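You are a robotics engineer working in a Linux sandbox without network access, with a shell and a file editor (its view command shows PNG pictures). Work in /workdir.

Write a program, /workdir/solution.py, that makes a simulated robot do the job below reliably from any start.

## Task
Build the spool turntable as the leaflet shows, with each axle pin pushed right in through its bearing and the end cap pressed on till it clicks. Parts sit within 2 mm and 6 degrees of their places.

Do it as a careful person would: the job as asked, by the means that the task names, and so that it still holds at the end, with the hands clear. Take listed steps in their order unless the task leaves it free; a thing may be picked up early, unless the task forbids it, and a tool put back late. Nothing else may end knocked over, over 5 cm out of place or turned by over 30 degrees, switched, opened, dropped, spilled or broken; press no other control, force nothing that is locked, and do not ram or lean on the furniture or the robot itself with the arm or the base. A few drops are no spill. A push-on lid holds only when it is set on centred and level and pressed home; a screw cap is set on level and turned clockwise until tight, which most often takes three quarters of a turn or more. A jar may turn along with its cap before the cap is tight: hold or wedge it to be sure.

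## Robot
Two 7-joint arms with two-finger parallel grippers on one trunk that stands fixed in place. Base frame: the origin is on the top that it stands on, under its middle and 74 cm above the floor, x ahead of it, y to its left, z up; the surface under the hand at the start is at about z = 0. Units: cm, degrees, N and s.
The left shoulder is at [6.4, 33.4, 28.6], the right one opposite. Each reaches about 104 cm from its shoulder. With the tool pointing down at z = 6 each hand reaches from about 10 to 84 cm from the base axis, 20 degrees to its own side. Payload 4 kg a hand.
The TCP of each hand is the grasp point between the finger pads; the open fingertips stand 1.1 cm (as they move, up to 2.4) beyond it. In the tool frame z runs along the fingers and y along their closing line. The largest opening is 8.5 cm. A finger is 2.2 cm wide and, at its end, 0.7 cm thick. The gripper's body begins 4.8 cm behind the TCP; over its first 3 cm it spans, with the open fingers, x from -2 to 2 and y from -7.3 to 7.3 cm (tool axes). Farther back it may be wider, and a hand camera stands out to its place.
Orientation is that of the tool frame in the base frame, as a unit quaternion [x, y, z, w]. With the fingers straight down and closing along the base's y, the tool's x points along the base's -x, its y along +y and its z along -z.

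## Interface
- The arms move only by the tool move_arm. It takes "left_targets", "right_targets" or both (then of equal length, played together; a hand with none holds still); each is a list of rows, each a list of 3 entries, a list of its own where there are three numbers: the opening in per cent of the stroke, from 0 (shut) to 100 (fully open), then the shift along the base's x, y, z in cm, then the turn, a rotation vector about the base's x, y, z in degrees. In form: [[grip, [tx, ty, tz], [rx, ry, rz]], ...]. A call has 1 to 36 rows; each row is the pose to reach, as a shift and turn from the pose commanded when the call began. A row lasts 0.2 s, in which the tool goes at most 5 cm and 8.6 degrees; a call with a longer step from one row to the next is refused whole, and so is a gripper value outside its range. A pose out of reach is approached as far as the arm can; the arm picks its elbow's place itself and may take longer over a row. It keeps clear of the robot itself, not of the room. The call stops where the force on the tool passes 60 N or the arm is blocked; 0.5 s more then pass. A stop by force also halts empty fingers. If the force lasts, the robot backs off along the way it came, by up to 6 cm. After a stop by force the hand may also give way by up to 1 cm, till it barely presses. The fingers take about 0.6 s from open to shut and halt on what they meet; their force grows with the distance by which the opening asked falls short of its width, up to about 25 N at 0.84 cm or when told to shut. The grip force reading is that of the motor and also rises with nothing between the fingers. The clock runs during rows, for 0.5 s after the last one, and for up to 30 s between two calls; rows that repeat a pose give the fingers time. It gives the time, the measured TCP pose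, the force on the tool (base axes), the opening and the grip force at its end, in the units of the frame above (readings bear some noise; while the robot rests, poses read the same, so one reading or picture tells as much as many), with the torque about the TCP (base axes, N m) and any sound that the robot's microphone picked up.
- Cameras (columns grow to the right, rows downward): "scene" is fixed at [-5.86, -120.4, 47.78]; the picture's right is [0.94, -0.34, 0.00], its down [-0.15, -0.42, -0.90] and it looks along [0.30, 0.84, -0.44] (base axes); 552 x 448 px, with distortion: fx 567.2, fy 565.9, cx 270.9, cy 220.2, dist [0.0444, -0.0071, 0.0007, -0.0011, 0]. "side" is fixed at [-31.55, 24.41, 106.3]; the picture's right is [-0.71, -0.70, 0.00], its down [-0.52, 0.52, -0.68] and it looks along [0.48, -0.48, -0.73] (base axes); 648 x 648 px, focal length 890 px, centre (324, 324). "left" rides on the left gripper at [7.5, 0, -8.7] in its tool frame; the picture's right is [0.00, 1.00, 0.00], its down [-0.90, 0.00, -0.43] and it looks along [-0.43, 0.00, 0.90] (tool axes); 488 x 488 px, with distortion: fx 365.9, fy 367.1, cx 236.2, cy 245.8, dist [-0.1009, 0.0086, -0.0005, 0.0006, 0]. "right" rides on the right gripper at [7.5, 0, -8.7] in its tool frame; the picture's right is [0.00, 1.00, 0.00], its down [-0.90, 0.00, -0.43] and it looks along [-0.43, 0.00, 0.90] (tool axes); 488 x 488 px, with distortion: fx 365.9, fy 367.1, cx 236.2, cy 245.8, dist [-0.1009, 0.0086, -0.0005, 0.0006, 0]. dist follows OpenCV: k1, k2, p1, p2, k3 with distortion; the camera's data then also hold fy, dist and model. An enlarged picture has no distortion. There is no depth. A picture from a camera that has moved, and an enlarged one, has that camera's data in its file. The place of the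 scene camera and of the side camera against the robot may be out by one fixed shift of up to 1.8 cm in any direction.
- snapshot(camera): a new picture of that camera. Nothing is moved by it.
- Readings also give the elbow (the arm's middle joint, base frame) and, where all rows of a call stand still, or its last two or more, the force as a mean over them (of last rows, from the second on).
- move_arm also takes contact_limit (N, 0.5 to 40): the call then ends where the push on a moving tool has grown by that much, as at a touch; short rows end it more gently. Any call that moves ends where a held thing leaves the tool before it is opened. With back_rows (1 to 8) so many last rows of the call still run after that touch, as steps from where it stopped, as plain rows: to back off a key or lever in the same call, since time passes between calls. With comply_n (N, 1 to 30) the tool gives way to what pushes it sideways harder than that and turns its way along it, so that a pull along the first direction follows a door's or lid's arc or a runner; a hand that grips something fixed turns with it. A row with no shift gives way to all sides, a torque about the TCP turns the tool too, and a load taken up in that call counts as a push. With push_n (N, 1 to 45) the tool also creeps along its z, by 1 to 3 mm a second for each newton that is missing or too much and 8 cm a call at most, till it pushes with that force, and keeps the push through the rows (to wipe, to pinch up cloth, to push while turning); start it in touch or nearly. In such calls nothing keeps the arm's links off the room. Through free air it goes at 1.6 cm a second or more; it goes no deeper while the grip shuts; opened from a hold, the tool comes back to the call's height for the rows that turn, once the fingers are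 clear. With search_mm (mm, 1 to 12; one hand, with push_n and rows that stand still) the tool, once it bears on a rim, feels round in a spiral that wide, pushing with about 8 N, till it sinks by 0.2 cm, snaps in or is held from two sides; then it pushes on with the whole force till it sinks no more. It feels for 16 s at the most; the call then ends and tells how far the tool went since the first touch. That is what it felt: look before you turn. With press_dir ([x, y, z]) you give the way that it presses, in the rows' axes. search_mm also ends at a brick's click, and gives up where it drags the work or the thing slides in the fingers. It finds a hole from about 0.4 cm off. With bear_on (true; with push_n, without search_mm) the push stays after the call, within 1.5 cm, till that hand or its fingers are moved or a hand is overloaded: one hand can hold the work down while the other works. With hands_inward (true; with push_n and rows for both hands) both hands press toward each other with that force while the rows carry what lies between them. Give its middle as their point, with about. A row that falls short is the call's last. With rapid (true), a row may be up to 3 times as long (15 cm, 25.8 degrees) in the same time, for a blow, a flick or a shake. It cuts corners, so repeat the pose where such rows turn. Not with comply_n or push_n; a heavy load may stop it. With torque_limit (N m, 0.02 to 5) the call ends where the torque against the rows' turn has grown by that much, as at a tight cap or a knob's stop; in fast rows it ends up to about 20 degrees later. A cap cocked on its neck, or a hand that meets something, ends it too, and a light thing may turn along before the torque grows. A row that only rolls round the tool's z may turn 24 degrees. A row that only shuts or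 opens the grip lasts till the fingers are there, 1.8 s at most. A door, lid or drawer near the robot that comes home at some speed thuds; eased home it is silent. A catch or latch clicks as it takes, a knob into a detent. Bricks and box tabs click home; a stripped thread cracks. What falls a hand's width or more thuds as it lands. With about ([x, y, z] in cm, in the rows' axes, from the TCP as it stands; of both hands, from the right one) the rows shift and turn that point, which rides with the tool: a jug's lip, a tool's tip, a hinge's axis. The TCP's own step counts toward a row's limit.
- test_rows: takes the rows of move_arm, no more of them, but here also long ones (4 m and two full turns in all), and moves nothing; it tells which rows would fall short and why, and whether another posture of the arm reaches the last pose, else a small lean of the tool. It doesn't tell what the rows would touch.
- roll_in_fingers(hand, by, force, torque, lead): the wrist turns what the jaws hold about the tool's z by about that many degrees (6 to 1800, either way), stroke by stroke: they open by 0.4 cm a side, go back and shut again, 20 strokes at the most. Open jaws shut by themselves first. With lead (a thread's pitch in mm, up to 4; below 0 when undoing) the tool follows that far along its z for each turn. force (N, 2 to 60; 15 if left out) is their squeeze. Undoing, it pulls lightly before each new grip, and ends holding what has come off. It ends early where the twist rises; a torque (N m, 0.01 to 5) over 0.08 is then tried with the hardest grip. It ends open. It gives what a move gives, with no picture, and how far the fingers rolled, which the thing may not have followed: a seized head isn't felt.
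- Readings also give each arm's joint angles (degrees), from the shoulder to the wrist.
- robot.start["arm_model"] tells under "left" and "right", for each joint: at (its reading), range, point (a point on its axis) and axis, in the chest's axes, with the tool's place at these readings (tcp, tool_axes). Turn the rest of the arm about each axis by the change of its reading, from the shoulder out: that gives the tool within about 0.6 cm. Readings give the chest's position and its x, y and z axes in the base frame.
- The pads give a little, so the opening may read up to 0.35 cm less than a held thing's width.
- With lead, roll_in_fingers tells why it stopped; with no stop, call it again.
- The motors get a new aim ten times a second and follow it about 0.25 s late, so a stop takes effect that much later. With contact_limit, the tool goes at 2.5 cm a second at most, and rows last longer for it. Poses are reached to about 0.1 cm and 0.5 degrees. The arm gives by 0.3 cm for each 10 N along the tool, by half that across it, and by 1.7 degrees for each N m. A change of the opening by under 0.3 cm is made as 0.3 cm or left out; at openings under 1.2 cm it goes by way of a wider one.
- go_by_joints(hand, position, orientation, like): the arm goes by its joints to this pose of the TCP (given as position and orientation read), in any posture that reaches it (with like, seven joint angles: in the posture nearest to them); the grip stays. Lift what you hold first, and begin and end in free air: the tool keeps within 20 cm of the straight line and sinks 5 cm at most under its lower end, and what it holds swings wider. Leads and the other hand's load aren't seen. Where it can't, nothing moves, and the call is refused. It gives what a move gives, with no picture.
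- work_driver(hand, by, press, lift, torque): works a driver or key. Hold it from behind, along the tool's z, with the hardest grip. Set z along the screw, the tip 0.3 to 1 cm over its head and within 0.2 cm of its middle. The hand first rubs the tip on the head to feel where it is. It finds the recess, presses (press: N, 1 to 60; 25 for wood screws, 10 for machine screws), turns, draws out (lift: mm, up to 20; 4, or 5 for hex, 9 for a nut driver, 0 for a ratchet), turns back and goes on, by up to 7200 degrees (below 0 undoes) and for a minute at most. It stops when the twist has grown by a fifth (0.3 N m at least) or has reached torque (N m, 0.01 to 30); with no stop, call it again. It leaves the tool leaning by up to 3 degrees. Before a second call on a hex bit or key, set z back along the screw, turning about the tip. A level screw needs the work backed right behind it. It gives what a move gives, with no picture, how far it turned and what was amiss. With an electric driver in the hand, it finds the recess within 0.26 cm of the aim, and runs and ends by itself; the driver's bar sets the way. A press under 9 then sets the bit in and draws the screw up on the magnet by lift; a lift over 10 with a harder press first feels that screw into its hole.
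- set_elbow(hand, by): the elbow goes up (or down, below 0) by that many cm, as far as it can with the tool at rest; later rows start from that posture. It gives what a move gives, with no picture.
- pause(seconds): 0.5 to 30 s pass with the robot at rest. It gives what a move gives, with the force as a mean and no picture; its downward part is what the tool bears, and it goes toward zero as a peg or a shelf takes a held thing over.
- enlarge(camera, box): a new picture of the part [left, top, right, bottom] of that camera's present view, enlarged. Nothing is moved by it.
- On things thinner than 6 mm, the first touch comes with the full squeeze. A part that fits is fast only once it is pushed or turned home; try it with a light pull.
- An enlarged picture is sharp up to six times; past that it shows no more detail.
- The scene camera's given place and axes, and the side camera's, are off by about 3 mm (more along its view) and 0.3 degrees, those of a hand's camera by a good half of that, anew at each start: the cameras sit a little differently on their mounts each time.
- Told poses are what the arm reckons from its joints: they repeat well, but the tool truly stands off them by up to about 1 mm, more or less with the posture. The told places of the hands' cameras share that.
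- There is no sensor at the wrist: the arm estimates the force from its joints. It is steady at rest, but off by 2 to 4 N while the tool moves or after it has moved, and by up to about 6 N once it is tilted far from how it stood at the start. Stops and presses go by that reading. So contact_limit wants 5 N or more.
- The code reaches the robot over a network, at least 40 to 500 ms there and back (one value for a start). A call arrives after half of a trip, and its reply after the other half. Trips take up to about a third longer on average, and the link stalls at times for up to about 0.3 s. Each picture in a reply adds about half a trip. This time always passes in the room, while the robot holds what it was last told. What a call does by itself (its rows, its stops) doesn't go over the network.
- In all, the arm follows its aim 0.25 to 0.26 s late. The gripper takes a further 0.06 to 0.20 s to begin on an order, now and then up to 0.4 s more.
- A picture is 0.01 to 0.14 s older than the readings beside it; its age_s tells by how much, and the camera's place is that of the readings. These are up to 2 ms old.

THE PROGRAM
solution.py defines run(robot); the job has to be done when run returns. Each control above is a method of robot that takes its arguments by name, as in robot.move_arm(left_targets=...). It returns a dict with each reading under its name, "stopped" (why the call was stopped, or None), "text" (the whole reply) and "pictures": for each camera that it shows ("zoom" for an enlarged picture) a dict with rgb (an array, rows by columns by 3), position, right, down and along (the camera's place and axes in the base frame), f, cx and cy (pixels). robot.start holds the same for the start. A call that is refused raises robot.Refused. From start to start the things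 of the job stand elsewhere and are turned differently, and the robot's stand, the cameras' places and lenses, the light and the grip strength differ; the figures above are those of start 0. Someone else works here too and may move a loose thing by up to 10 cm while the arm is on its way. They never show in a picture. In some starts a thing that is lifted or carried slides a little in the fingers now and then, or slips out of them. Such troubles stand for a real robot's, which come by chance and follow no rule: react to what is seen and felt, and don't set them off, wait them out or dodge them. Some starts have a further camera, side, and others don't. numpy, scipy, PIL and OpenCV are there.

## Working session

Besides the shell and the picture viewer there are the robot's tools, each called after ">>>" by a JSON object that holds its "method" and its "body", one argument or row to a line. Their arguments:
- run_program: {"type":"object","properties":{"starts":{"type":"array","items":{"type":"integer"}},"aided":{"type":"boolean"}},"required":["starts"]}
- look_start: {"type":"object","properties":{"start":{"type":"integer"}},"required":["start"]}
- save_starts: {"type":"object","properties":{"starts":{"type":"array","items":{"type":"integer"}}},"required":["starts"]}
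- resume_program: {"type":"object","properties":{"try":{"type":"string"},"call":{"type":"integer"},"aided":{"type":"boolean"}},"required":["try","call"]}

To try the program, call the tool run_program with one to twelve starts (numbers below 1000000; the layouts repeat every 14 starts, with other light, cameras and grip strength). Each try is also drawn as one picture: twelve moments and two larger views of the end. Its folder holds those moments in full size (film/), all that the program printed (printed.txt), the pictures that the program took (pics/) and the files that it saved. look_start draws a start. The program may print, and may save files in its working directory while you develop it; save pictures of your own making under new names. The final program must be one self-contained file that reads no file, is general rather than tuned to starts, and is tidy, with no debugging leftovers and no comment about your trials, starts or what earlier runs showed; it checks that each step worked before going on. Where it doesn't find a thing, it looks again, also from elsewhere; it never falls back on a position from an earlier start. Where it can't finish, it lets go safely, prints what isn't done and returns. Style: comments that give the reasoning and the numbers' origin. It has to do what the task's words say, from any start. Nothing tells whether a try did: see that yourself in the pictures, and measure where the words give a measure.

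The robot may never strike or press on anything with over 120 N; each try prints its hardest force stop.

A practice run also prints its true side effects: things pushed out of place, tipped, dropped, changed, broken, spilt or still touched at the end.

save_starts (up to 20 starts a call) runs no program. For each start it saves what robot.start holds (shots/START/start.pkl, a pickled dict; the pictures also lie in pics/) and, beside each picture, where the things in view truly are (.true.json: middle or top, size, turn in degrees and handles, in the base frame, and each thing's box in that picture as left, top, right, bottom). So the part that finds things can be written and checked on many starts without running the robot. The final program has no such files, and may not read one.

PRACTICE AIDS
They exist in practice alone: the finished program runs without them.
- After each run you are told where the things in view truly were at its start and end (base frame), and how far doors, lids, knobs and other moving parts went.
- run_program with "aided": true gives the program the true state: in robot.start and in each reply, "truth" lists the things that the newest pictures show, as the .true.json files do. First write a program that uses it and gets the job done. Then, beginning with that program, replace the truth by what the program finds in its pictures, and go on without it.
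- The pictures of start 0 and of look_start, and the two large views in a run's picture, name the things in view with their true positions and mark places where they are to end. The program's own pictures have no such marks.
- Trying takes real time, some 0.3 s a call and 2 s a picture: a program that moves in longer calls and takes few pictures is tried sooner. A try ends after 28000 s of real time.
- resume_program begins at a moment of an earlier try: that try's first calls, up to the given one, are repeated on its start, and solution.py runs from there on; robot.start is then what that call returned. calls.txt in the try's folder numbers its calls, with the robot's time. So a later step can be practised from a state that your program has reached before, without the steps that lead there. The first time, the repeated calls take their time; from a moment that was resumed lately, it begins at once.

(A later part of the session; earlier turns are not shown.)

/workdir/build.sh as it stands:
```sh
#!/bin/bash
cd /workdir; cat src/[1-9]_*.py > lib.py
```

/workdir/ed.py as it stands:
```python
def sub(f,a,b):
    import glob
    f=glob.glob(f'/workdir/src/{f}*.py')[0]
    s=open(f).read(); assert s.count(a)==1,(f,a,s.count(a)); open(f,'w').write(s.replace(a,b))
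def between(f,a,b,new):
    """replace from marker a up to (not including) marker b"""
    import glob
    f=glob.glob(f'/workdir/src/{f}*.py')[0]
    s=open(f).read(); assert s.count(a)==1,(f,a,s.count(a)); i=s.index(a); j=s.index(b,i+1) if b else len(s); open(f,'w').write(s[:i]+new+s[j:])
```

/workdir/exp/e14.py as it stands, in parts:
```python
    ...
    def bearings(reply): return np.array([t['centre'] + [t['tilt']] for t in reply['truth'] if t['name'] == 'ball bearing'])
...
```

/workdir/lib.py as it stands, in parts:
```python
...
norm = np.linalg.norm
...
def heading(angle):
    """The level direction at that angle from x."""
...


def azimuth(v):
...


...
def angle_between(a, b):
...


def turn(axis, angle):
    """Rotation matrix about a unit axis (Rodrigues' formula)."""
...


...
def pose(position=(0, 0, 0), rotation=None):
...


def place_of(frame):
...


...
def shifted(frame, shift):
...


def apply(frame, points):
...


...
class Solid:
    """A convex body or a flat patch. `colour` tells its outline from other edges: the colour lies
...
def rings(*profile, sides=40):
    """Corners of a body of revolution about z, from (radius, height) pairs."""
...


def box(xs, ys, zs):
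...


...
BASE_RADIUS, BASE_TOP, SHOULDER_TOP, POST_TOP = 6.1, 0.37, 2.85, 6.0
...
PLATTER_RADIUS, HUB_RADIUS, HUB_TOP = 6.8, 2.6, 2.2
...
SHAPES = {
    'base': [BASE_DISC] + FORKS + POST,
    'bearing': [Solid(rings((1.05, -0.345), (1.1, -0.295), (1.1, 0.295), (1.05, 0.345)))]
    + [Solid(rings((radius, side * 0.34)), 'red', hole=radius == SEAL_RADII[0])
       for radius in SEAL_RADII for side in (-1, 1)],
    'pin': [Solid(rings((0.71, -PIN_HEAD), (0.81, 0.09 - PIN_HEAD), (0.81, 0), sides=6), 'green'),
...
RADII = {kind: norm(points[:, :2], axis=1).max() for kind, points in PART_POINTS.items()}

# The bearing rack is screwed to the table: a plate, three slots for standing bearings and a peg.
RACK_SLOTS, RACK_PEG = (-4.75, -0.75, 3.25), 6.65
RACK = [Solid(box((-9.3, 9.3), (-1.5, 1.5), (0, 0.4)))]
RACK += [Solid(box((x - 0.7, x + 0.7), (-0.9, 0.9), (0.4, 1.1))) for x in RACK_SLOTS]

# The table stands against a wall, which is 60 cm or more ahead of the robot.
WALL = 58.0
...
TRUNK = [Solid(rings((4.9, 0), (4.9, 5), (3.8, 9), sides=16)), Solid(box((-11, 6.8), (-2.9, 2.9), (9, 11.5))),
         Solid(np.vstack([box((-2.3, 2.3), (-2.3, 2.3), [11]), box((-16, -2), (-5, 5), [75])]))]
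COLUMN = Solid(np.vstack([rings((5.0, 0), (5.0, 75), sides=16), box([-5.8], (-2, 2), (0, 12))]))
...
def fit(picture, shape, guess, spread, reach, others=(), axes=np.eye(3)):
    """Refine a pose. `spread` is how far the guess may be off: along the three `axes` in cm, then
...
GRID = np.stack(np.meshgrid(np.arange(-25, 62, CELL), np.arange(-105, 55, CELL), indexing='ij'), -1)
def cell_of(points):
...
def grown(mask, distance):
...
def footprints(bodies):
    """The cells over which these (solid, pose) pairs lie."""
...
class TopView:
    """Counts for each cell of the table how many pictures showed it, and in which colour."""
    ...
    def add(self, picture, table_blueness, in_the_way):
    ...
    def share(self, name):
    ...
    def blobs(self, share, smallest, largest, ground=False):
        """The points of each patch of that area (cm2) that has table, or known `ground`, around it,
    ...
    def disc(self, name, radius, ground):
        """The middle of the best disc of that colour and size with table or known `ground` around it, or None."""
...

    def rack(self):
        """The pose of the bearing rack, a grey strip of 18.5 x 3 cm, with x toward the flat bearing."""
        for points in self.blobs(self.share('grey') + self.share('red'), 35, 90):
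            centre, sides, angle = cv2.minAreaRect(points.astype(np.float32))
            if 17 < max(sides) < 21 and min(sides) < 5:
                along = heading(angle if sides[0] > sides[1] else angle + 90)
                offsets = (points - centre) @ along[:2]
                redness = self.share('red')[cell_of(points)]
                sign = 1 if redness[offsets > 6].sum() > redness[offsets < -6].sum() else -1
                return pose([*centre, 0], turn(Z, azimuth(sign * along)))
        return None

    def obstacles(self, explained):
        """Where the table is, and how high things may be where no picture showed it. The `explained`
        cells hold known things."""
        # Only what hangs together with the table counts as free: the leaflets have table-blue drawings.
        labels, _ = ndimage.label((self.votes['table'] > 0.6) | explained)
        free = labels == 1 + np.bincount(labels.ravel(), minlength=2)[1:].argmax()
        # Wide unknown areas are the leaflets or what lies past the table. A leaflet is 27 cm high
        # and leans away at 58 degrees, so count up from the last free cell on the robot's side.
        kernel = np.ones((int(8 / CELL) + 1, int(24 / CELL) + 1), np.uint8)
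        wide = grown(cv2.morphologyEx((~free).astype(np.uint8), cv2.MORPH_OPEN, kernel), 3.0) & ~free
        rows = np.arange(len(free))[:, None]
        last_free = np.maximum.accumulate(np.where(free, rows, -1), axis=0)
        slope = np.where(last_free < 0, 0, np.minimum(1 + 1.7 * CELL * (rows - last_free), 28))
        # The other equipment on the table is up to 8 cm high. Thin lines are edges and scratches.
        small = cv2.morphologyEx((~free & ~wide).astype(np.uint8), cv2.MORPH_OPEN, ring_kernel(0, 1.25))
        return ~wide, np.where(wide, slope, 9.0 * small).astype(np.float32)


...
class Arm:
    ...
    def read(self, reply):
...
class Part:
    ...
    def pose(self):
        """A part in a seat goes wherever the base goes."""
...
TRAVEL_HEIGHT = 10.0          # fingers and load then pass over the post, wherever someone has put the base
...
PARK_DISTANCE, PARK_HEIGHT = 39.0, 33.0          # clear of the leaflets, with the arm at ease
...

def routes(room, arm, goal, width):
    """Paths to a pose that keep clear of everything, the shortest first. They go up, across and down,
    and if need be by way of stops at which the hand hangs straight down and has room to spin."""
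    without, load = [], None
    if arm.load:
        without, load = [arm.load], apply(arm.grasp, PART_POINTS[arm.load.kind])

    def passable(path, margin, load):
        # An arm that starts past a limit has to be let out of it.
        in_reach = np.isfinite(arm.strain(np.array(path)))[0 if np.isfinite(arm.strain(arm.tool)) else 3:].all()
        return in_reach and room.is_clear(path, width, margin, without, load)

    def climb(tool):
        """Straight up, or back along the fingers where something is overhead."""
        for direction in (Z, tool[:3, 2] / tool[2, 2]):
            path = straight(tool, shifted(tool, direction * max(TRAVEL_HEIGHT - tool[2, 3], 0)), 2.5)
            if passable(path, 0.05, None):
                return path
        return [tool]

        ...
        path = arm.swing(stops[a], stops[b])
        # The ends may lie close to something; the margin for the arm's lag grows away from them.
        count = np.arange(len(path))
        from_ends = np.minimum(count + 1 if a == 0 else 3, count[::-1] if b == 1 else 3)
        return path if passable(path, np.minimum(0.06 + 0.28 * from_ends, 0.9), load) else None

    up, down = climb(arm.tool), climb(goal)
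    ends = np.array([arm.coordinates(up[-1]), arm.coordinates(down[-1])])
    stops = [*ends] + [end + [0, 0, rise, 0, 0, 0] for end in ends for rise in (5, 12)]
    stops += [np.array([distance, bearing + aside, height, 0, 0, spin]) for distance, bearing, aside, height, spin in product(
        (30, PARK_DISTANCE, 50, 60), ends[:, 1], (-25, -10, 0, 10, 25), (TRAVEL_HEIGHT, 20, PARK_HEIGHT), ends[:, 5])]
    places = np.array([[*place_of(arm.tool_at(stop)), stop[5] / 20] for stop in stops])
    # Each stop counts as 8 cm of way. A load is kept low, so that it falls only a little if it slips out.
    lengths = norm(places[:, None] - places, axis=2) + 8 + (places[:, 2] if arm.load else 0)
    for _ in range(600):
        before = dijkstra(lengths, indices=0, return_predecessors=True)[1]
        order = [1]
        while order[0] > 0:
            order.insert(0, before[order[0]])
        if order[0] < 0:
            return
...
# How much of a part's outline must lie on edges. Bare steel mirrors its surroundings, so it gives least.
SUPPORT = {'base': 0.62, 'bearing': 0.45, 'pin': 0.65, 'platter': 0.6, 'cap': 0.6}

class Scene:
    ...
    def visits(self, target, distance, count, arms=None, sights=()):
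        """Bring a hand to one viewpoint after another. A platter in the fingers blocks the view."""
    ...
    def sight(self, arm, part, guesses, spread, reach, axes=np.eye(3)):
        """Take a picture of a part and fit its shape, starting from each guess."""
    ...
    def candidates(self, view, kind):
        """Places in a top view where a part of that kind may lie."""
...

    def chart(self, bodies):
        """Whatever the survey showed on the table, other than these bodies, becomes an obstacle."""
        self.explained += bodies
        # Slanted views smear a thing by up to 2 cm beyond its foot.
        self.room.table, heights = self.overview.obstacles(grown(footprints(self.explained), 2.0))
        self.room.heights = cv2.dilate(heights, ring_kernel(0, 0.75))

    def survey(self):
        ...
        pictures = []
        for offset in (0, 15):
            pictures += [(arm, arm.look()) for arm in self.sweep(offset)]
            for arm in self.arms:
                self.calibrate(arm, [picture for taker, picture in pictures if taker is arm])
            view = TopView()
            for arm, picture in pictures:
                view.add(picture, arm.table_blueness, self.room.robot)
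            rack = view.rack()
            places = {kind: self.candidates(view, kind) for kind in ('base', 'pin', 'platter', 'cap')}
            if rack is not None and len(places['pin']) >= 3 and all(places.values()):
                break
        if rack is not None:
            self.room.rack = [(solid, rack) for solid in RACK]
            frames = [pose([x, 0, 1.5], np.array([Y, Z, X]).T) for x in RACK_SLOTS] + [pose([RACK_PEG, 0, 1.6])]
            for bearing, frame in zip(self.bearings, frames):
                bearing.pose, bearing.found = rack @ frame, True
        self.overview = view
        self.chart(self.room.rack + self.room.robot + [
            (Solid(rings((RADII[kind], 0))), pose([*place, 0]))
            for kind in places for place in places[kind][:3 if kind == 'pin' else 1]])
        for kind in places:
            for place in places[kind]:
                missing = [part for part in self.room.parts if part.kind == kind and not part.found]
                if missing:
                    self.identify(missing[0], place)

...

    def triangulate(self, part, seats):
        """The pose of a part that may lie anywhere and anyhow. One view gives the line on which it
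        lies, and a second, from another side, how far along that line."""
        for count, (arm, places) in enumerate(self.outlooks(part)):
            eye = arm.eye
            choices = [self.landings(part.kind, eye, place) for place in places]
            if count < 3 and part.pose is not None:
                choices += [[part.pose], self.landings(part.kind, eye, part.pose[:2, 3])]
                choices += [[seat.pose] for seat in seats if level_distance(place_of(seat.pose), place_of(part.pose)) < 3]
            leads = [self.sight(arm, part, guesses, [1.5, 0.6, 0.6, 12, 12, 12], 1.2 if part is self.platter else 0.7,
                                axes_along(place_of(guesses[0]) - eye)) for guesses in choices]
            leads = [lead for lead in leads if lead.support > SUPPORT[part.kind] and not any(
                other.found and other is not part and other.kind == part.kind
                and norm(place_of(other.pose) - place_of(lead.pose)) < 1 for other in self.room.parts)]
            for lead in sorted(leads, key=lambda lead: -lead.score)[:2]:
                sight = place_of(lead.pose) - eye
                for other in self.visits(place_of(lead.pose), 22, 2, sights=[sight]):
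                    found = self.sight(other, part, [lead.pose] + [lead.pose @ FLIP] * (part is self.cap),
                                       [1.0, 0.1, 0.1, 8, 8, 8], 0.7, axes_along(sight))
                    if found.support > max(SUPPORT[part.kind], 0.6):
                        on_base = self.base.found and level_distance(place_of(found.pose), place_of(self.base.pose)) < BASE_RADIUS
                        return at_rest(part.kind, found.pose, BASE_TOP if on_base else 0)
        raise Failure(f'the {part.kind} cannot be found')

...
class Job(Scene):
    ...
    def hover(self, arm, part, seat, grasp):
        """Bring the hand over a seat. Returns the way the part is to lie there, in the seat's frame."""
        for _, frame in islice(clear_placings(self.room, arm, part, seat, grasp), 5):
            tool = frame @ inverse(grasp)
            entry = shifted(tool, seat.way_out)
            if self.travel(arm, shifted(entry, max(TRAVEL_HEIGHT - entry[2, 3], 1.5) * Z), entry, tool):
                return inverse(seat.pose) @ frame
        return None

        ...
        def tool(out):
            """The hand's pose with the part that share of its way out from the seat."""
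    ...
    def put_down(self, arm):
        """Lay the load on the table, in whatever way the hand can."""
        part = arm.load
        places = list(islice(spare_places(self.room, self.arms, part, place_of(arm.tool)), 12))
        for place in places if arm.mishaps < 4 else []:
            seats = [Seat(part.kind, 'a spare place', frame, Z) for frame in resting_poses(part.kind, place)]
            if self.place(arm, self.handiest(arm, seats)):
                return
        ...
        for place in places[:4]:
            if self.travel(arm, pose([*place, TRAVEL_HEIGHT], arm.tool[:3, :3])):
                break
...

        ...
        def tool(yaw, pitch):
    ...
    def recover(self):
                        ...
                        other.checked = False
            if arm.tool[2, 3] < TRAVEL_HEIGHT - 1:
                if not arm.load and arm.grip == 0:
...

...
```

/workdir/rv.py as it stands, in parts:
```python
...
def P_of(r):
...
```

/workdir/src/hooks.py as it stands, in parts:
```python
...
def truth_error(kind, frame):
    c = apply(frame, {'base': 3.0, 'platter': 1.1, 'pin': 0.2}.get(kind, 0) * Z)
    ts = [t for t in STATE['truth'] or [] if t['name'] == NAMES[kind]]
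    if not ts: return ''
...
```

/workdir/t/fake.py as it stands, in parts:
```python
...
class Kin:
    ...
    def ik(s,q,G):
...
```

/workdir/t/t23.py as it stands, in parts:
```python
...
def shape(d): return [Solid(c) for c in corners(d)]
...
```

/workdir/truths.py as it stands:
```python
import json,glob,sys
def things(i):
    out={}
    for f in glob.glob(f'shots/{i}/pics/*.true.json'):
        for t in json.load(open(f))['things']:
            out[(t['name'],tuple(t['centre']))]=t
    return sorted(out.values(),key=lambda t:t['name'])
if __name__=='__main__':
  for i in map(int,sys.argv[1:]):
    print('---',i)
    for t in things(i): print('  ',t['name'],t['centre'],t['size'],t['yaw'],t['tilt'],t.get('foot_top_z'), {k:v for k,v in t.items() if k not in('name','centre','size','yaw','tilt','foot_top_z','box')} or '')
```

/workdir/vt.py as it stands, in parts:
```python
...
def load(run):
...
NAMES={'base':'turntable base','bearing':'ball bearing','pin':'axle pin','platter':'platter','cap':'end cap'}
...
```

```bash
cd /workdir; cat > /tmp/e40.py <<'EOF'
import sys; sys.path.insert(0, '/workdir')
from ed import *
# rack as one shape with its bearings
between(2, "# The bearing rack is screwed", "# The table stands against a wall", '''# The bearing rack is screwed to the table: a plate, three slots for standing bearings and a peg for a flat one.
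RACK_SLOTS = -4.75, -0.75, 3.25
RACK = [Solid(box((-9.3, 9.3), (-1.5, 1.5), (0, 0.4)))]
RACK += [Solid(box((x - 0.7, x + 0.7), (-0.9, 0.9), (0.4, 1.1)), traced=False) for x in RACK_SLOTS]
RACK_BEARINGS = [pose([x, 0, 1.5], np.array([Y, Z, X]).T) for x in RACK_SLOTS] + [pose([6.65, 0, 1.6])]
SHAPES['full rack'] = RACK + [Solid(apply(frame, solid.corners), solid.colour, solid.hole)
                              for frame in RACK_BEARINGS for solid in SHAPES['bearing']]

''')
between(4, "    def rack(self):", "    def obstacles(self", '''    def rack(self, ground):
        """The pose of the bearing rack, a grey strip of 18.5 x 3 cm beside the known `ground`, or None."""
        for points in self.blobs((self.share('grey') + self.share('red')) * ~ground, 35, 90, ground):
            centre, sides, angle = cv2.minAreaRect(points.astype(np.float32))
            if 16.5 < max(sides) < 22 and min(sides) < 5.5:
                return pose([*centre, 0], turn(Z, angle if sides[0] > sides[1] else angle + 90))
        return None

''')
sub(7, '''            rack = view.rack()
            places = {kind: self.candidates(view, kind) for kind in ('base', 'pin', 'platter', 'cap')}
            if rack is not None and len(places['pin']) >= 3 and all(places.values()):
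                break
        if rack is not None:
            self.room.rack = [(solid, rack) for solid in RACK]
            frames = [pose([x, 0, 1.5], np.array([Y, Z, X]).T) for x in RACK_SLOTS] + [pose([RACK_PEG, 0, 1.6])]
            for bearing, frame in zip(self.bearings, frames):
                bearing.pose, bearing.found = rack @ frame, True
        self.overview = view
        self.chart(self.room.rack + self.room.robot + [
            (Solid(rings((RADII[kind], 0))), pose([*place, 0]))
            for kind in places for place in places[kind][:3 if kind == 'pin' else 1]])
''', '''            places = {kind: self.candidates(view, kind) for kind in ('base', 'pin', 'platter', 'cap')}
            discs = [(Solid(rings((RADII[kind], 0))), pose([*place, 0]))
                     for kind in places for place in places[kind][:3 if kind == 'pin' else 1]]
            rack = view.rack(grown(footprints(discs), 0.25))
            if rack is not None and len(places['pin']) >= 3 and all(places.values()):
                break
        self.overview = view
        self.chart(self.room.robot + discs)
        if rack is not None:
            self.chart([(RACK[0], rack)])
            self.measure_rack(rack)
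''')
sub(7, '''    def chart(self, bodies):''', '''    def measure_rack(self, rough):
        """The top view gives the rack to about a cm. A close look does better, and tells its ends apart."""
        guesses = [rough @ pose(shift * X, turn(Z, end)) for shift in (-1.2, -0.6, 0, 0.6, 1.2) for end in (0, 180)]
        for arm in self.visits(place_of(rough), 32, 3):
            found = self.sight(arm, Part('full rack'), guesses, [0.4, 0.4, 0.05, 0.2, 0.2, 2], 0.5)
            if found.support >= SUPPORT['full rack']:
                self.room.rack = [(solid, found.pose) for solid in RACK]
                for bearing, frame in zip(self.bearings, RACK_BEARINGS):
                    bearing.pose, bearing.found = found.pose @ frame, True
                return

    def chart(self, bodies):''')
sub(7, "'cap': 0.6}", "'cap': 0.6, 'full rack': 0.5}")
sub(7, '''            leads = [lead for lead in leads if lead.support > SUPPORT[part.kind] and not any(
                other.found and other is not part and other.kind == part.kind
                and norm(place_of(other.pose) - place_of(lead.pose)) < 1 for other in self.room.parts)]
''', '''            leads = [lead for lead in leads if self.may_be(part, lead, SUPPORT[part.kind])]
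''')
sub(7, "if found.support > max(SUPPORT[part.kind], 0.6):", "if self.may_be(part, found, max(SUPPORT[part.kind], 0.6)):")
sub(7, '''    def triangulate(self, part, seats):''', '''    def may_be(self, part, found, support):
        """Whether a fit shows this part and not another of its kind. Under 4 cm of outline fits anywhere."""
        twins = [other for other in self.room.parts if other.found and other is not part and other.kind == part.kind]
        return (found.support > support and found.length > 4
                and all(norm(place_of(twin.pose) - place_of(found.pose)) > 1 for twin in twins))

    def triangulate(self, part, seats):''')
# low carry
sub(6, '''def routes(room, arm, goal, width):''', '''def travel_height(arm):
    """A bearing that slips out can bounce off the base and roll off the table. So it goes round
    the post rather than over it, with its underside a cm above the forks and the other bearings."""
    return 6.3 if arm.load and arm.load.kind == 'bearing' else TRAVEL_HEIGHT


def routes(room, arm, goal, width):''')
sub(6, "    without, load = [], None\n", "    without, load, low = [], None, travel_height(arm)\n")
sub(6, "direction * max(TRAVEL_HEIGHT - tool[2, 3], 0)", "direction * max(low - tool[2, 3], 0)")
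sub(6, "for rise in (5, 12)]", "for rise in (4, 12)]")
sub(6, "(TRAVEL_HEIGHT, 20, PARK_HEIGHT), ends", "(low, 20, PARK_HEIGHT), ends")
sub(8, "max(TRAVEL_HEIGHT - entry[2, 3], 1.5)", "max(travel_height(arm) - entry[2, 3], 1.2)")
sub(8, "pose([*place, TRAVEL_HEIGHT], arm.tool[:3, :3])", "pose([*place, travel_height(arm)], arm.tool[:3, :3])")
sub(8, "if arm.tool[2, 3] < TRAVEL_HEIGHT - 1:", "if arm.tool[2, 3] < travel_height(arm) - 1:")
sub('hooks', "if t['name'] == NAMES[kind]]", "if t['name'] == NAMES.get(kind)]")
EOF
python3 /tmp/e40.py; cat > t/t28.py <<'EOF'
# rack: rough detection and fit on the recorded survey pictures
import sys, time
sys.path.insert(0, '.')
from rv import *
for d in sorted(glob.glob('runs/02[1-6]*')):
    try: rec = pickle.load(open(d + '/rec.pkl', 'rb'))['rec']
    except Exception: continue
    wide = [r for r in rec[:10] if r['who'] == 'wide']
    later = {a: next((r for r in rec[10:] if r['arm'] == a), None) for a in ('left', 'right')}
    if None in later.values(): continue
    bs = [t for q in rec[:16] for t in q['truth'] if t['name'] == 'ball bearing' and t['tilt'] < 10][-1]
    view = TopView(); robot = [(s, pose()) for s in TRUNK] + [(COLUMN, pose([6.4, y, 0])) for y in (33.4, -33.4)]
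    Ps = []
    for r in wide:
        r['mount'] = later[r['arm']]['mount']; P = P_of(r); Ps.append(P); view.add(P, later[r['arm']]['tint'], robot)
    none = np.zeros(GRID.shape[:2], bool)
    discs = [(Solid(rings((R, 0))), pose([*view.disc(c, R, none), 0])) for c, R in (('orange', BASE_RADIUS), ('grey', PLATTER_RADIUS))]
    rough = view.rack(grown(footprints(discs), 0.25))
    if rough is None: print(d, 'NONE'); continue
    P = min(Ps, key=lambda P: angle_between(place_of(rough) - P.eye, P.axes[2] - 0.2 * P.axes[1]))
    t0 = time.time()
    guesses = [rough @ pose(shift * X, turn(Z, end)) for shift in (-1.2, -0.6, 0, 0.6, 1.2) for end in (0, 180)]
    fs = [fit(P, SHAPES['full rack'], g, [0.4, 0.4, 0.05, 0.2, 0.2, 2], 0.5, robot) for g in guesses]
    f = max(fs, key=lambda f: f.score)
    other = max((g for g in fs if g.pose[:3, 0] @ f.pose[:3, 0] < 0), key=lambda f: f.score)
    print(d[5:], 'rough', (place_of(rough) + 6.65 * Y - bs['centre'])[:2].round(2), 'fit', (apply(f.pose, [6.65, 0, 1.6]) - bs['centre']).round(2), f's={f.support:.2f} L={f.length:.0f} flipped {other.support:.2f} {time.time() - t0:.0f}s')
EOF
export OMP_NUM_THREADS=1 OPENBLAS_NUM_THREADS=1; ./py t/t28.py
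```

```text
021_start4 rough [0.   0.18] fit [ 0.05  0.85 -0.  ] s=0.64 L=87 flipped 0.58 5s
023_start1 rough [ 0.12 -0.2 ] fit [-0.07  0.8  -0.  ] s=0.63 L=85 flipped 0.59 5s
023_start8 rough [0.   0.05] fit [ 0.08  0.66 -0.  ] s=0.65 L=90 flipped 0.57 5s
024_start0 rough [0.   0.05] fit [-0.24 -0.    0.  ] s=0.62 L=79 flipped 0.50 5s
024_start6 rough [ 0.   -0.07] fit [-0.05 -0.66 -0.  ] s=0.62 L=90 flipped 0.53 5s
024_start8 rough [0.   0.05] fit [ 0.05  0.01 -0.  ] s=0.63 L=89 flipped 0.58 5s
025_start13 rough [-0.07 -0.08] fit [-0.21  0.39 -0.  ] s=0.68 L=83 flipped 0.61 5s
025_start3 rough [0.12 0.05] fit [ 0.05  0.26 -0.  ] s=0.65 L=85 flipped 0.55 5s
025_start6 rough [0.   0.05] fit [-0.05 -0.05 -0.  ] s=0.59 L=89 flipped 0.52 5s
025_start8 rough [0.   0.05] fit [ 0.11 -0.   -0.  ] s=0.66 L=90 flipped 0.59 5s
025_start9 rough [ 0.  -0.2] fit [-0.03  0.56 -0.  ] s=0.66 L=84 flipped 0.61 5s
026_start15 rough [ 0.12 -0.07] fit [ 0.01  0.51 -0.  ] s=0.62 L=85 flipped 0.56 5s
026_start16 rough [ 0.03 -0.71] fit [-0.02  0.15 -0.  ] s=0.60 L=86 flipped 0.56 5s
026_start18 rough [0.   0.05] fit [-0.14 -0.03 -0.  ] s=0.67 L=86 flipped 0.58 5s
026_start21 rough [ 0.   -0.07] fit [-0.04 -0.03 -0.  ] s=0.66 L=86 flipped 0.62 5s
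026_start24 rough [ 0.12 -0.07] fit [-0.08  0.93  0.  ] s=0.62 L=84 flipped 0.58 5s
026_start25 rough [ 0.12 -0.07] fit [ 0.03 -0.06 -0.  ] s=0.66 L=86 flipped 0.56 5s
026_start26 rough [-0.12  0.05] fit [-0.03  0.66 -0.  ] s=0.62 L=86 flipped 0.54 5s
```

```bash
cd /workdir; cat > /tmp/e41.py <<'EOF'
import sys; sys.path.insert(0, '/workdir')
from ed import *
between(2, "SHAPES['full rack']", "# The table stands against a wall", "\n")
sub(2, "(0.4, 1.1)), traced=False) for x", "(0.4, 1.1))) for x")
between(4, "    def rack(self, ground):", "    def obstacles(self", '''    def rack(self, ground):
        """The pose of the bearing rack, a grey strip of 18.5 x 3 cm beside the known `ground`, or None.
        Its x points to the flat bearing, which shows most red."""
        for points in self.blobs((self.share('grey') + self.share('red')) * ~ground, 35, 90, ground):
            centre, sides, angle = cv2.minAreaRect(points.astype(np.float32))
            if 16.5 < max(sides) < 22 and min(sides) < 5.5:
                along = heading(angle if sides[0] > sides[1] else angle + 90)
                offsets = (points - centre) @ along[:2]
                redness = self.share('red')[cell_of(points)]
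                sign = 1 if redness[offsets > 6].sum() > redness[offsets < -6].sum() else -1
                return pose([*centre, 0], turn(Z, azimuth(sign * along)))
        return None

''')
between(7, "    def measure_rack(self, rough):", "    def chart(self, bodies):", '''    def measure_rack(self, rack):
        """The top view gives the rack to about a cm. A close look at the flat bearing does better."""
        peg = rack @ RACK_BEARINGS[-1]
        guesses = [peg @ pose(shift * X) for shift in (-0.8, 0, 0.8)]
        for arm in self.visits(place_of(peg), 25, 2):
            found = self.sight(arm, self.bearings[-1], guesses, [0.5, 0.5, 0.05, 1, 1, 1], 0.6)
            if self.may_be(self.bearings[-1], found, 0.6):
                rack = shifted(rack, (place_of(found.pose) - place_of(peg)) * [1, 1, 0])
                break
        self.room.rack = [(solid, rack) for solid in RACK]
        for bearing, frame in zip(self.bearings, RACK_BEARINGS):
            bearing.pose, bearing.found = rack @ frame, True

''')
sub(7, ", 'full rack': 0.5}", "}")
sub('hooks', "NAMES.get(kind)]", "NAMES[kind]]")
s = open('/workdir/t/t28.py').read()
s = s[:s.index("    t0 = time.time()")] + '''    peg = rough @ RACK_BEARINGS[-1]
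    P = min(Ps, key=lambda P: angle_between(place_of(peg) - P.eye, P.axes[2] - 0.2 * P.axes[1]))
    f = max((fit(P, SHAPES['bearing'], peg @ pose(s * X), [0.5, 0.5, 0.05, 1, 1, 1], 0.6, robot) for s in (-0.8, 0, 0.8)), key=lambda f: f.score)
    print(d[5:], (place_of(peg) - bs['centre'])[:2].round(2), (place_of(f.pose) - bs['centre'])[:2].round(2), f's={f.support:.2f} L={f.length:.0f}', end=' | ')
'''
open('/workdir/t/t28.py', 'w').write(s)
EOF
python3 /tmp/e41.py; export OMP_NUM_THREADS=1 OPENBLAS_NUM_THREADS=1; ./py t/t28.py; echo; sed -n 1,200p t/fake.py | cut -c1-220 | head -120; nproc
```

```text
021_start4 [0.   0.18] [-0.    0.37] s=0.68 L=16 | 023_start1 [ 0.12 -0.2 ] [0.22 0.45] s=0.54 L=17 | 023_start8 [0.   0.05] [-0.05 -0.52] s=0.54 L=17 | 024_start0 [0.   0.05] [-0.28  0.08] s=0.58 L=16 | 024_start6 [ 0.   -0.07] [-0.19 -0.17] s=0.62 L=16 | 024_start8 [0.   0.05] [-0.01 -0.58] s=0.50 L=17 | 025_start13 [-0.17 -0.08] [-0.14  0.41] s=0.54 L=17 | 025_start3 [0.12 0.05] [0.13 0.77] s=0.57 L=17 | 025_start6 [0.   0.05] [-0.16 -0.38] s=0.58 L=16 | 025_start8 [0.   0.05] [ 0.13 -0.1 ] s=0.54 L=17 | 025_start9 [ 0.  -0.2] [0.2 0.1] s=0.50 L=17 | 026_start15 [ 0.12 -0.07] [0.16 0.45] s=0.54 L=17 | 026_start16 [-0.15 -0.71] [-0.13  0.23] s=0.50 L=16 | 026_start18 [0.   0.05] [-0.22  0.5 ] s=0.53 L=17 | 026_start21 [ 0.   -0.07] [0.09 0.5 ] s=0.57 L=16 | 026_start24 [ 0.12 -0.07] [0.15 0.62] s=0.54 L=17 | 026_start25 [ 0.12 -0.07] [0.2  0.34] s=0.57 L=17 | 026_start26 [-0.12  0.05] [0.14 0.2 ] s=0.57 L=17 | 
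# dev: kinematic stand-in for the robot, with perfect sight. ./py t/fake.py LAYOUT[:SEED] ...
import sys,time,io,contextlib
from vt import *
from truths import things
from harness import world
EXTRA={3:[dict(name='end cap',centre=[6.8,-41.4,.8],yaw=0,tilt=0)],12:[dict(name='axle pin',centre=[5.8,-18.3,.7],yaw=157,tilt=90)]}
class Refused(Exception): pass
class Kin:
    def __init__(s,m,chest):
        s.at=np.array(m['at']); s.q=s.at.copy(); s.lim=np.array(m['range']); s.p=np.array(m['point'])+chest; s.a=[unit(np.array(a)) for a in m['axis']]
        s.T0=pose(np.array(m['tcp'])+chest,Rotation.from_matrix(np.array(m['tool_axes']).T).as_matrix()); s.cmd=s.T0.copy(); s.w=8.5; s.held=None
    def fk(s,q):
        T=np.eye(4); J=[]
        for p,a,d in zip(s.p,s.a,q-s.at):
            J.append((apply(T,p),T[:3,:3]@a)); R=turn(a,d); T=T@pose(p-R@p,R)
        T=T@s.T0
        return T,np.array([np.r_[np.cross(a,T[:3,3]-p),a*30] for p,a in J]).T
    def ik(s,q,G):
        q=q.copy()
        for _ in range(12):
            T,J=s.fk(q); e=np.r_[G[:3,3]-T[:3,3],30*np.radians(rotation_vector(G[:3,:3]@T[:3,:3].T))]
            if norm(e)<.01: break
            q=np.clip(q+np.degrees(J.T@np.linalg.solve(J@J.T+.5*np.eye(6),e*min(1,1.5/norm(e)))),*s.lim.T)
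        return q,norm(e)
class Fake:
    Refused=Refused
    def __init__(s,i,seed):
        s.start=pickle.load(open(f'shots/{i}/start.pkl','rb')); s.rng=np.random.RandomState(seed); s.seed=seed; s.t=0; s.notes=[]
        s.k={h:Kin(s.start['arm_model'][h],np.array(s.start['chest position'])) for h in('left','right')}
        ts=things(i)+EXTRA.get(i,[]); s.parts=[Part(k,true_pose(t,k)) for k,n in NAMES.items() for t in ts if t['name']==n]
        _,s.room,_=world(i); s.room.parts=s.parts; s.base=s.parts[0]; s.movers=int(0<seed<100); s.drops=0; s.nclose=0; s.when=s.rng.randint(0,9)
    def reply(s,text='',stopped=None):
        r=dict(text=text,stopped=stopped,t=s.t)
        for h,k in s.k.items():
            T=k.fk(k.q)[0]; r.update({h+'_position':T[:3,3],h+'_orientation':Rotation.from_matrix(T[:3,:3]).as_quat(),h+'_width':k.w,h+'_contact_force':[0,0,0],h+'_joint angles':k.q})
            if k.held:
                if k.held is s.base: s.move(s.base,T@k.g)
                k.held.pose=T@k.g
        return r
    def on_base(s): return [p for p in s.parts if p is not s.base and level_distance(place_of(p.pose),place_of(s.base.pose))<6.3 and not any(k.held is p for k in s.k.values())]
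    def move(s,p,F):
        D=F@inverse(p.pose)
        for o in [p]+(s.on_base() if p is s.base else []): o.pose=D@o.pose
    def coworker(s,p):
        for _ in range(200):
            F=pose(place_of(p.pose)+heading(s.rng.rand()*360)*s.rng.uniform(4,10),turn(Z,s.rng.uniform(-25,25))@p.pose[:3,:3])
            if p.kind=='bearing': F=resting_poses('bearing',place_of(F))[0]
            pts=apply(F,PART_POINTS[p.kind]); pts[:,2]=np.maximum(pts[:,2],1.6)
            if s.room.is_free(pts,np.full(len(pts),1.5),[p]+(s.on_base() if p is s.base else [])): s.notes.append(f'moved {p.kind} to {place_of(F).round()}'); s.move(p,F); return
    def drop(s,p):
        R=s.rng; c=place_of(p.pose); B=place_of(s.base.pose)
        for n in range(500):
            xy=c[:2]+R.randn(2)*(2+n/50); r=level_distance(xy,B); fs=resting_poses(p.kind,xy)
            F=fs[-1] if s.seed>=2000 else fs[0] if R.rand()<.35 and s.seed<1000 else fs[R.randint(len(fs))]; F=pose(place_of(F),turn(Z,R.rand()*360)@F[:3,:3])
            if p.kind=='platter':
                if r<11:
                    d=unit(np.r_[xy-B[:2],0]); F=pose(B+d*7.3+2.0*Z,turn(np.cross(Z,d),17)); break
            elif r<5.7: F=shifted(F,(.37 if p.kind!='cap' else 3.1 if r>3.7 else 4.9)*Z)
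            pts=apply(F,PART_POINTS[p.kind]); pts[:,2]+=.05
            if s.room.is_free(pts,np.zeros(len(pts)),[p]): break
        p.pose=F; s.notes.append(f'drop {p.kind} r={r:.1f} ax={F[2,2]:.0f} z={F[2,3]:.1f}')
    def run(s,kw,commit):
        h='left' if 'left_targets' in kw else 'right'; k=s.k[h]; q=k.q; prev=k.cmd; short=False
        for g,t,r in kw[h+'_targets']:
            G=pose(k.cmd[:3,3]+t,Rotation.from_rotvec(r,degrees=True).as_matrix()@k.cmd[:3,:3])
            if commit and (norm(G[:3,3]-prev[:3,3])>5 or norm(rotation_vector(G[:3,:3]@prev[:3,:3].T))>8.6): raise Refused('step')
            q,e=k.ik(q,G); short|=e>.3; prev=G
        if not commit: return {h+' hand would fall short':short,'text':''}
        assert len(kw[h+'_targets'])<=36
        k.q=q; T=k.cmd=k.fk(q)[0]; s.t+=.6+.2*len(kw[h+'_targets']); w=g*.085; text=''
        if short: s.notes.append('SHORT')
        if k.held and k.held is not s.base and s.seed>=100 and T[2,3]>9 and s.drops<3 and (s.rng.rand()<.2 if s.seed<1000 else k.held.kind=='cap' and s.drops<1):
            s.reply(); p,k.held,k.w=k.held,None,0; s.drops+=1; s.drop(p); return s.reply('','the held thing left the tool')
        if abs(q[2])>95 or q[1]<0: s.notes.append(f'FLIP {q.round()}')
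        if not k.held and k.w==0 and g==0 and 'contact_limit' in kw and abs(t[2])<.3 and norm(t)>3:
            p=min(s.parts[1:],key=lambda p:norm(place_of(p.pose)-place_of(T)+t+2*Z)); p.pose=shifted(p.pose,np.array(t)*.9); s.notes.append('shoved')
            if p.kind=='pin' and p.pose[2,2]>.9: p.pose=shifted(resting_poses('pin',place_of(p.pose)+.4*np.array(t))[3],0*Z)
            if level_distance(place_of(p.pose),place_of(s.base.pose))>6.5: p.pose=shifted(p.pose,-apply(p.pose,PART_POINTS[p.kind])[:,2].min()*Z)
        if k.held and w>k.w:
            p,k.held=k.held,None
            if p.kind=='bearing' and 1.8<p.pose[2,3]<2.1: p.pose=shifted(p.pose,(1.6-p.pose[2,3])*Z)
            if level_distance(place_of(p.pose),place_of(s.base.pose))>8: p.pose=shifted(p.pose,-apply(p.pose,PART_POINTS[p.kind])[:,2].min()*Z)
        if not k.held:
            if g==0 and k.w>0:
                near=[p for p in s.parts if norm(apply(p.pose,GRIPS[p.kind][1]*Z)-apply(T,1.7*Z))<2.0 and k.w>held_width(p.kind,inverse(T)@p.pose)>k.w-1.4]
                if near:
                    p=k.held=near[0]; k.g=inverse(T)@p.pose; w=held_width(p.kind,k.g); s.nclose+=1
                    if p.kind=='pin' and w<2 and s.rng.rand()<.5: w=1.4; k.g=shifted(k.g@SPINS[4],.25*Z)
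            k.w=max(w,3.47) if 2.9<w<3.1 and k.w>4 else w
            if k.w==0 and T[2,3]<9.2: text='click'
        return s.reply(text)
    def move_arm(s,**kw): return s.run(kw,True)
    def test_rows(s,**kw): return s.run(kw,False)
    def pause(s,seconds): s.t+=seconds; return s.reply()
    def set_elbow(s,hand,by):
        k=s.k[hand]; G=k.fk(k.q)[0]
        while abs(k.q[2])>30:
            n=np.linalg.svd(k.fk(k.q)[1])[2][-1]; q,e=k.ik(k.q-3*n*np.sign(n[2]*k.q[2]),G)
            if abs(q[2])>abs(k.q[2])-.1: break
            k.q=q
        return s.reply()
def sight(self,arm,part,guesses,spread,reach,axes=None,shape=None):
    F=arm.robot; who=sys._getframe(1).f_code.co_name
    p=min((p for p in F.parts if p.kind==part.kind),key=lambda p:norm(place_of(p.pose)-place_of(guesses[0])))
    if F.movers and F.nclose>=F.when and who=='locate' and not part.seat and (p is F.base or F.rng.rand()<.5): F.movers=0; F.coworker(p)
    if norm(place_of(p.pose)-place_of(guesses[0]))>reach+(1.5 if who=='identify' else .4): return Fit(guesses[0],0,30)
    T=p.pose
    if part.kind!='base' and who!='identify':
        T=min([T@f@sp for f in([pose(),FLIP] if part.kind=='bearing' else [pose()]) for sp in (SPINS[::8] if part.kind=='pin' else [None] ) for sp in [sp if sp is not None else pose(rotation=turn(Z,azimuth((inverse(T@f)@
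    return Fit(T,1,30)
def survey(self):
    F=self.arms[0].robot
    for arm in self.arms:
        arm.go(shifted(arm.tool, max(PARK_HEIGHT - arm.tool[2, 3], 0) * Z), 3.0); arm.go(self.survey_pose(arm, *arm.coordinates(arm.tool)[[1, 5]]), 3.0)
    self.overview=True; n=len(list(self.sweep(0)))
    if n<10: F.notes.append(f'only {n} views')
    self.room.heights=F.room.heights; self.room.table=(GRID[...,1]>-68)&(GRID[...,0]>-5)&(GRID[...,0]<42); self.room.rack=F.room.rack
    for b,p in zip(self.bearings,[p for p in F.parts if p.kind=='bearing']): b.pose,b.found=p.pose.copy(),True
    for kind in('base','pin','platter','cap'):
        for a,p in zip([p for p in self.room.parts if p.kind==kind],[p for p in F.parts if p.kind==kind]):
1
```

```bash
cd /workdir; cat > t/t29.py <<'EOF'
import sys, time
sys.path.insert(0, '.')
from rv import *
rng = np.random.RandomState(0)
for d in sorted(glob.glob('runs/02[3-6]*')):
    try: rec = pickle.load(open(d + '/rec.pkl', 'rb'))['rec']
    except Exception: continue
    r = next((r for r in rec if r['who'] == 'locate' and r['kind'] == 'bearing' and abs(r['result'][2, 2]) > .9 and r['reach'] > .5), None)
    if r is None: continue
    P = P_of(r); out = []
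    for e in (-0.9, -0.4, 0.4, 0.9):
        peg = pose(place_of(r['result']) + [rng.randn() * .2, e, 0])
        f = max((fit(P, SHAPES['bearing'], shifted(peg, s * Y), [0.5, 0.5, 0.05, 1, 1, 1], 0.6) for s in (-0.8, 0, 0.8)), key=lambda f: f.score)
        out.append(f'{norm(place_of(f.pose) - place_of(r["result"])):.2f}/{f.support:.2f}')
    print(d[5:], f"{r['support']:.2f}", *out, end=' | ')
EOF
export OMP_NUM_THREADS=1 OPENBLAS_NUM_THREADS=1; ./py t/t29.py; python3 -c "import os; print(os.cpu_count(), len(os.sched_getaffinity(0)))"
```

```text
023_start1 0.99 0.01/0.99 0.01/0.99 0.01/0.99 0.01/0.99 | 024_start0 0.95 0.01/0.95 0.01/0.95 0.01/0.95 0.01/0.95 | 025_start13 0.96 0.01/0.96 0.01/0.96 0.01/0.96 0.01/0.96 | 025_start3 0.95 0.01/0.96 0.01/0.96 0.01/0.96 0.01/0.96 | 025_start6 0.96 0.00/0.97 0.00/0.97 0.00/0.96 0.00/0.97 | 025_start8 0.94 0.01/0.95 0.01/0.94 0.01/0.94 0.01/0.95 | 025_start9 0.95 0.00/0.96 0.00/0.95 0.00/0.96 0.00/0.95 | 026_start15 0.99 0.00/0.99 0.00/0.99 0.00/0.99 0.00/0.99 | 026_start18 0.98 0.01/0.99 0.01/0.99 0.01/0.99 0.01/0.99 | 026_start19 0.98 0.01/0.97 0.01/0.98 0.01/0.98 0.01/0.97 | 026_start24 0.96 0.00/0.95 0.00/0.95 0.00/0.95 0.00/0.95 | 026_start25 0.98 0.00/0.98 0.00/0.98 0.00/0.98 0.00/0.98 | 026_start26 0.98 0.01/0.97 0.01/0.98 0.01/0.98 0.01/0.97 | 2 2
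```

```bash
cd /workdir; python3 - <<'EOF'
import sys; sys.path.insert(0, '/workdir')
from ed import *
sub(7, "self.may_be(self.bearings[-1], found, 0.6)", "self.may_be(self.bearings[-1], found, 0.75)")
EOF
sed -n 121,200p t/fake.py | cut -c1-260; export OMP_NUM_THREADS=1 OPENBLAS_NUM_THREADS=1; ./build.sh; (./py t/fake.py 0 1 2 3 4 5 6 > /tmp/f1.txt 2>&1 &) ; sleep 3; ./py t/fake.py 7 8 9 10 11 12 13 > /tmp/f2.txt 2>&1; sleep 20; cat /tmp/f1.txt /tmp/f2.txt | cut -c1-250
```

```text
            if not self.identify(a,place_of(p.pose)[:2]): F.notes.append('unseen '+kind)
def missing(self,part):
    F=self.arms[0].robot; known=[o for o in self.room.parts if o.found and o.kind==part.kind and o is not part]
    return [p for p in F.parts if p.kind==part.kind and all(norm(place_of(p.pose)-place_of(o.pose))>.6 for o in known)][0]
def outlooks(self,part):
    p=missing(self,part)
    for arm in self.visits(place_of(p.pose)*[1,1,0],30,3):
        if not arm.load: arm.open_to(OPEN)
        yield arm,[p.pose[:2,3]]
def triangulate(self,part,seats):
    p=missing(self,part)
    for arm,_ in self.outlooks(part):
        for _ in self.visits(place_of(p.pose),22,2,sights=[place_of(p.pose)-arm.eye]): return p.pose.copy()
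    raise Failure('no view of '+part.kind)
Scene.sight=sight; Scene.survey=survey; Scene.outlooks=outlooks; Scene.triangulate=triangulate; Arm.look=lambda s,*a:None
_pick=Job.pick; _lg=Job.let_go
def pick(self,plan):
    a=tool_angles(plan.part.pose@inverse(plan.grasp)); plan.arm.robot.seq.append(f"{plan.part.kind[:2].upper() if is_lengthwise(plan.grasp) else plan.part.kind[:2]}{plan.arm.name[0].upper()}{plan.cost:.1f}{'' if plan.seat.holder else '*'+(str([round(norm(place
def let_go(self,arm):
    a=tool_angles(arm.tool); flat='!' if arm.load and arm.load.kind=='pin' and abs((azimuth(arm.load.pose[2])+60)%60-30)>5 else ''
    arm.robot.seq[-1]+=f">{a[1]:.0f},{a[2]:.0f}{flat})"; _lg(self,arm)
Job.pick=pick; Job.let_go=let_go
def one(arg):
    i,seed=(list(map(int,arg.split(':')))+[0])[:2]; F=Fake(i,seed); F.seq=[]; t=time.time(); out=io.StringIO()
    with contextlib.redirect_stdout(out): run(F)
    if 'built' not in out.getvalue(): pickle.dump([(p.kind,p.pose) for p in F.parts],open(f'/tmp/fail_{i}_{seed}.pkl','wb'))
    o=[l for l in out.getvalue().split('\n') if l and 'built' not in l and 'held thing' not in l and 'arm stopped' not in l]
    from collections import Counter
    return f"{arg} {'OK' if 'built' in out.getvalue() else 'FAIL'} {time.time()-t:.0f}s t={F.t:.0f} {' '.join([x for x in F.seq if not x.startswith('be') or VV][:14]) if VERB or 'built' not in out.getvalue() else len(F.seq)} {list(dict.fromkeys(F.notes))[:5] o
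VV='-vv' in sys.argv; VERB=VV or '-v' in sys.argv
if __name__=='__main__':
    from multiprocessing import Pool
    with Pool(2) as p:
        for l in p.imap(one,[a for a in sys.argv[1:] if a[0]!='-']): print(l,flush=True)
multiprocessing.pool.RemoteTraceback: 
"""
Traceback (most recent call last):
  File "/workdir/t/fake.py", line 144, in one
    i,seed=(list(map(int,arg.split(':')))+[0])[:2]; F=Fake(i,seed); F.seq=[]; t=time.time(); out=io.StringIO()
                                                      ~~~~^^^^^^^^
  File "/workdir/t/fake.py", line 31, in __init__
    _,s.room,_=world(i); s.room.parts=s.parts; s.base=s.parts[0]; s.movers=int(0<seed<100); s.drops=0; s.nclose=0; s.when=s.rng.randint(0,9)
               ~~~~~^^^
  File "/workdir/t/harness.py", line 14, in world
    room.rack=[(s,pose(place_of(flat.pose)*[1,1,0]-RACK_PEG*Y,turn(Z,90))) for s in RACK]
                                                   ^^^^^^^^
NameError: name 'RACK_PEG' is not defined
"""

The above exception was the direct cause of the following exception:

Traceback (most recent call last):
  File "/workdir/t/fake.py", line 154, in <module>
    for l in p.imap(one,[a for a in sys.argv[1:] if a[0]!='-']): print(l,flush=True)
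             ~~~~~~^^^^^^^^^^^^^^^^^^^^^^^^^^^^^^^^^^^^^^^^^^^^
NameError: name 'RACK_PEG' is not defined
multiprocessing.pool.RemoteTraceback: 
"""
Traceback (most recent call last):
  File "/workdir/t/fake.py", line 144, in one
    i,seed=(list(map(int,arg.split(':')))+[0])[:2]; F=Fake(i,seed); F.seq=[]; t=time.time(); out=io.StringIO()
                                                      ~~~~^^^^^^^^
  File "/workdir/t/fake.py", line 31, in __init__
    _,s.room,_=world(i); s.room.parts=s.parts; s.base=s.parts[0]; s.movers=int(0<seed<100); s.drops=0; s.nclose=0; s.when=s.rng.randint(0,9)
               ~~~~~^^^
  File "/workdir/t/harness.py", line 14, in world
    room.rack=[(s,pose(place_of(flat.pose)*[1,1,0]-RACK_PEG*Y,turn(Z,90))) for s in RACK]
                                                   ^^^^^^^^
NameError: name 'RACK_PEG' is not defined
"""

The above exception was the direct cause of the following exception:

Traceback (most recent call last):
  File "/workdir/t/fake.py", line 154, in <module>
    for l in p.imap(one,[a for a in sys.argv[1:] if a[0]!='-']): print(l,flush=True)
             ~~~~~~^^^^^^^^^^^^^^^^^^^^^^^^^^^^^^^^^^^^^^^^^^^^
NameError: name 'RACK_PEG' is not defined
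```

```bash
cd /workdir; sed -i 's/RACK_PEG/6.65/' t/harness.py; python3 - <<'EOF'
s=open('/workdir/t/fake.py').read()
s=s.replace("            q,e=k.ik(q,G); short|=e>.3; prev=G\n","            q,e=k.ik(q,G); short|=e>.3; prev=G\n            if commit and k.held and k.held.kind=='bearing': s.high[s.nclose]=max(s.high.get(s.nclose,0),round(G[2,3]))\n")
s=s.replace("s.t=0; s.notes=[]","s.t=0; s.notes=[]; s.high={}")
s=s.replace("t={F.t:.0f} ","t={F.t:.0f} hi={list(F.high.values())} ")
open('/workdir/t/fake.py','w').write(s)
EOF
export OMP_NUM_THREADS=1 OPENBLAS_NUM_THREADS=1; ./py t/fake.py 0 1 2 3 4 5 6 7 8 9 10 11 12 13 2>&1 | cut -c1-250 | tail -20
```

```text
0 OK 29s t=518 hi=[7, 7, 7, 10] 13  
1 OK 18s t=358 hi=[7, 7, 11, 9] 9  
2 OK 19s t=378 hi=[7, 7, 7, 9] 9  
3 OK 39s t=443 hi=[7, 7, 11, 10] 12  
4 OK 27s t=379 hi=[7, 7, 7, 9] 10  
5 OK 49s t=506 hi=[7, 11, 7, 10] 13  
6 OK 27s t=441 hi=[7, 7, 7, 9] 11  
7 OK 18s t=376 hi=[7, 7, 11, 9] 9  
8 OK 16s t=340 hi=[7, 7, 7, 9] 9  
9 OK 32s t=445 hi=[7, 7, 7, 10] 11  
10 OK 37s t=468 hi=[7, 7, 7, 10] 12  
11 OK 26s t=399 hi=[7, 7, 7, 9] 10  
12 OK 34s t=399 hi=[7, 20, 7, 9] 10  
13 OK 34s t=447 hi=[7, 7, 7, 10] 11  
```

```bash
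cd /workdir; python3 - <<'EOF'
import sys; sys.path.insert(0, '/workdir')
from ed import *
sub(6, '''    stops += [np.array([distance, bearing + aside, height, 0, 0, spin]) for distance, bearing, aside, height, spin in product(
        (30, PARK_DISTANCE, 50, 60), ends[:, 1], (-25, -10, 0, 10, 25), (low, 20, PARK_HEIGHT), ends[:, 5])]
''', '''    stops += [np.array([distance, bearing + aside, height, 0, 0, spin])
              for distance in (30, PARK_DISTANCE, 50, 60) for bearing in ends[:, 1] for aside in (-25, -10, 0, 10, 25)
              for height in {low, TRAVEL_HEIGHT, 20, PARK_HEIGHT} for spin in ends[:, 5]]
''')
EOF
export OMP_NUM_THREADS=1 OPENBLAS_NUM_THREADS=1; ./py t/fake.py 12 5 2:101 7:102 8:103 4:104 9:105 11:3 13:5 0:7 2>&1 | cut -c1-330 | tail -20
```

```text
12 OK 34s t=399 hi=[7, 20, 7, 9] 10  
5 OK 50s t=506 hi=[7, 11, 7, 10] 13  
2:101 OK 48s t=444 hi=[7, 7, 7, 9, 6, 9] 12 ['drop bearing r=5.1 ax=0 z=1.5', 'drop cap r=4.2 ax=1 z=3.9'] 
7:102 OK 53s t=494 hi=[7, 7, 11, 9, 6, 9] 14 ['drop pin r=11.1 ax=0 z=0.7', 'drop pin r=8.8 ax=0 z=0.7', 'drop bearing r=1.8 ax=0 z=1.5'] 
8:103 OK 49s t=412 hi=[7, 7, 7, 9, 6, 9] 12 ['drop pin r=11.0 ax=0 z=0.7', 'drop bearing r=3.7 ax=0 z=1.5'] 
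4:104 FAIL 199s t=393 hi=[7, 7, 7, 9] piL0.0(0,0>0,30)>-0,-0) piL0.1(0,0>-0,0!)>0,0) baL0.0*[0, -70](-0,0>-0,-0) piL0.1(0,0>-0,30)>-0,-0) plR1.1(23,0 plL2.1*(21,-4>21,-4) ['drop platter r=0.4 ax=1 z=2.0'] ['1xGiving up, as no view of platter. Still to do: fit the platter, fit th']
9:105 OK 33s t=463 hi=[7, 7, 7, 10, 10] 12 ['drop bearing r=1.8 ax=1 z=0.7'] 
11:3 OK 31s t=468 hi=[7, 7, 7, 18, 10] 11 ['moved base to [ 29. -36.   0.]'] ['1xthe base is not where it was.']
13:5 OK 29s t=483 hi=[7, 7, 18, 10] 12 ['moved base to [ 31. -36.   0.]'] ['1xthe base is not where it was.']
0:7 OK 32s t=589 hi=[7, 7, 7, 10] 15 ['moved pin to [ 35. -20.   1.]'] ['1xthe pin is not where it was.']
```

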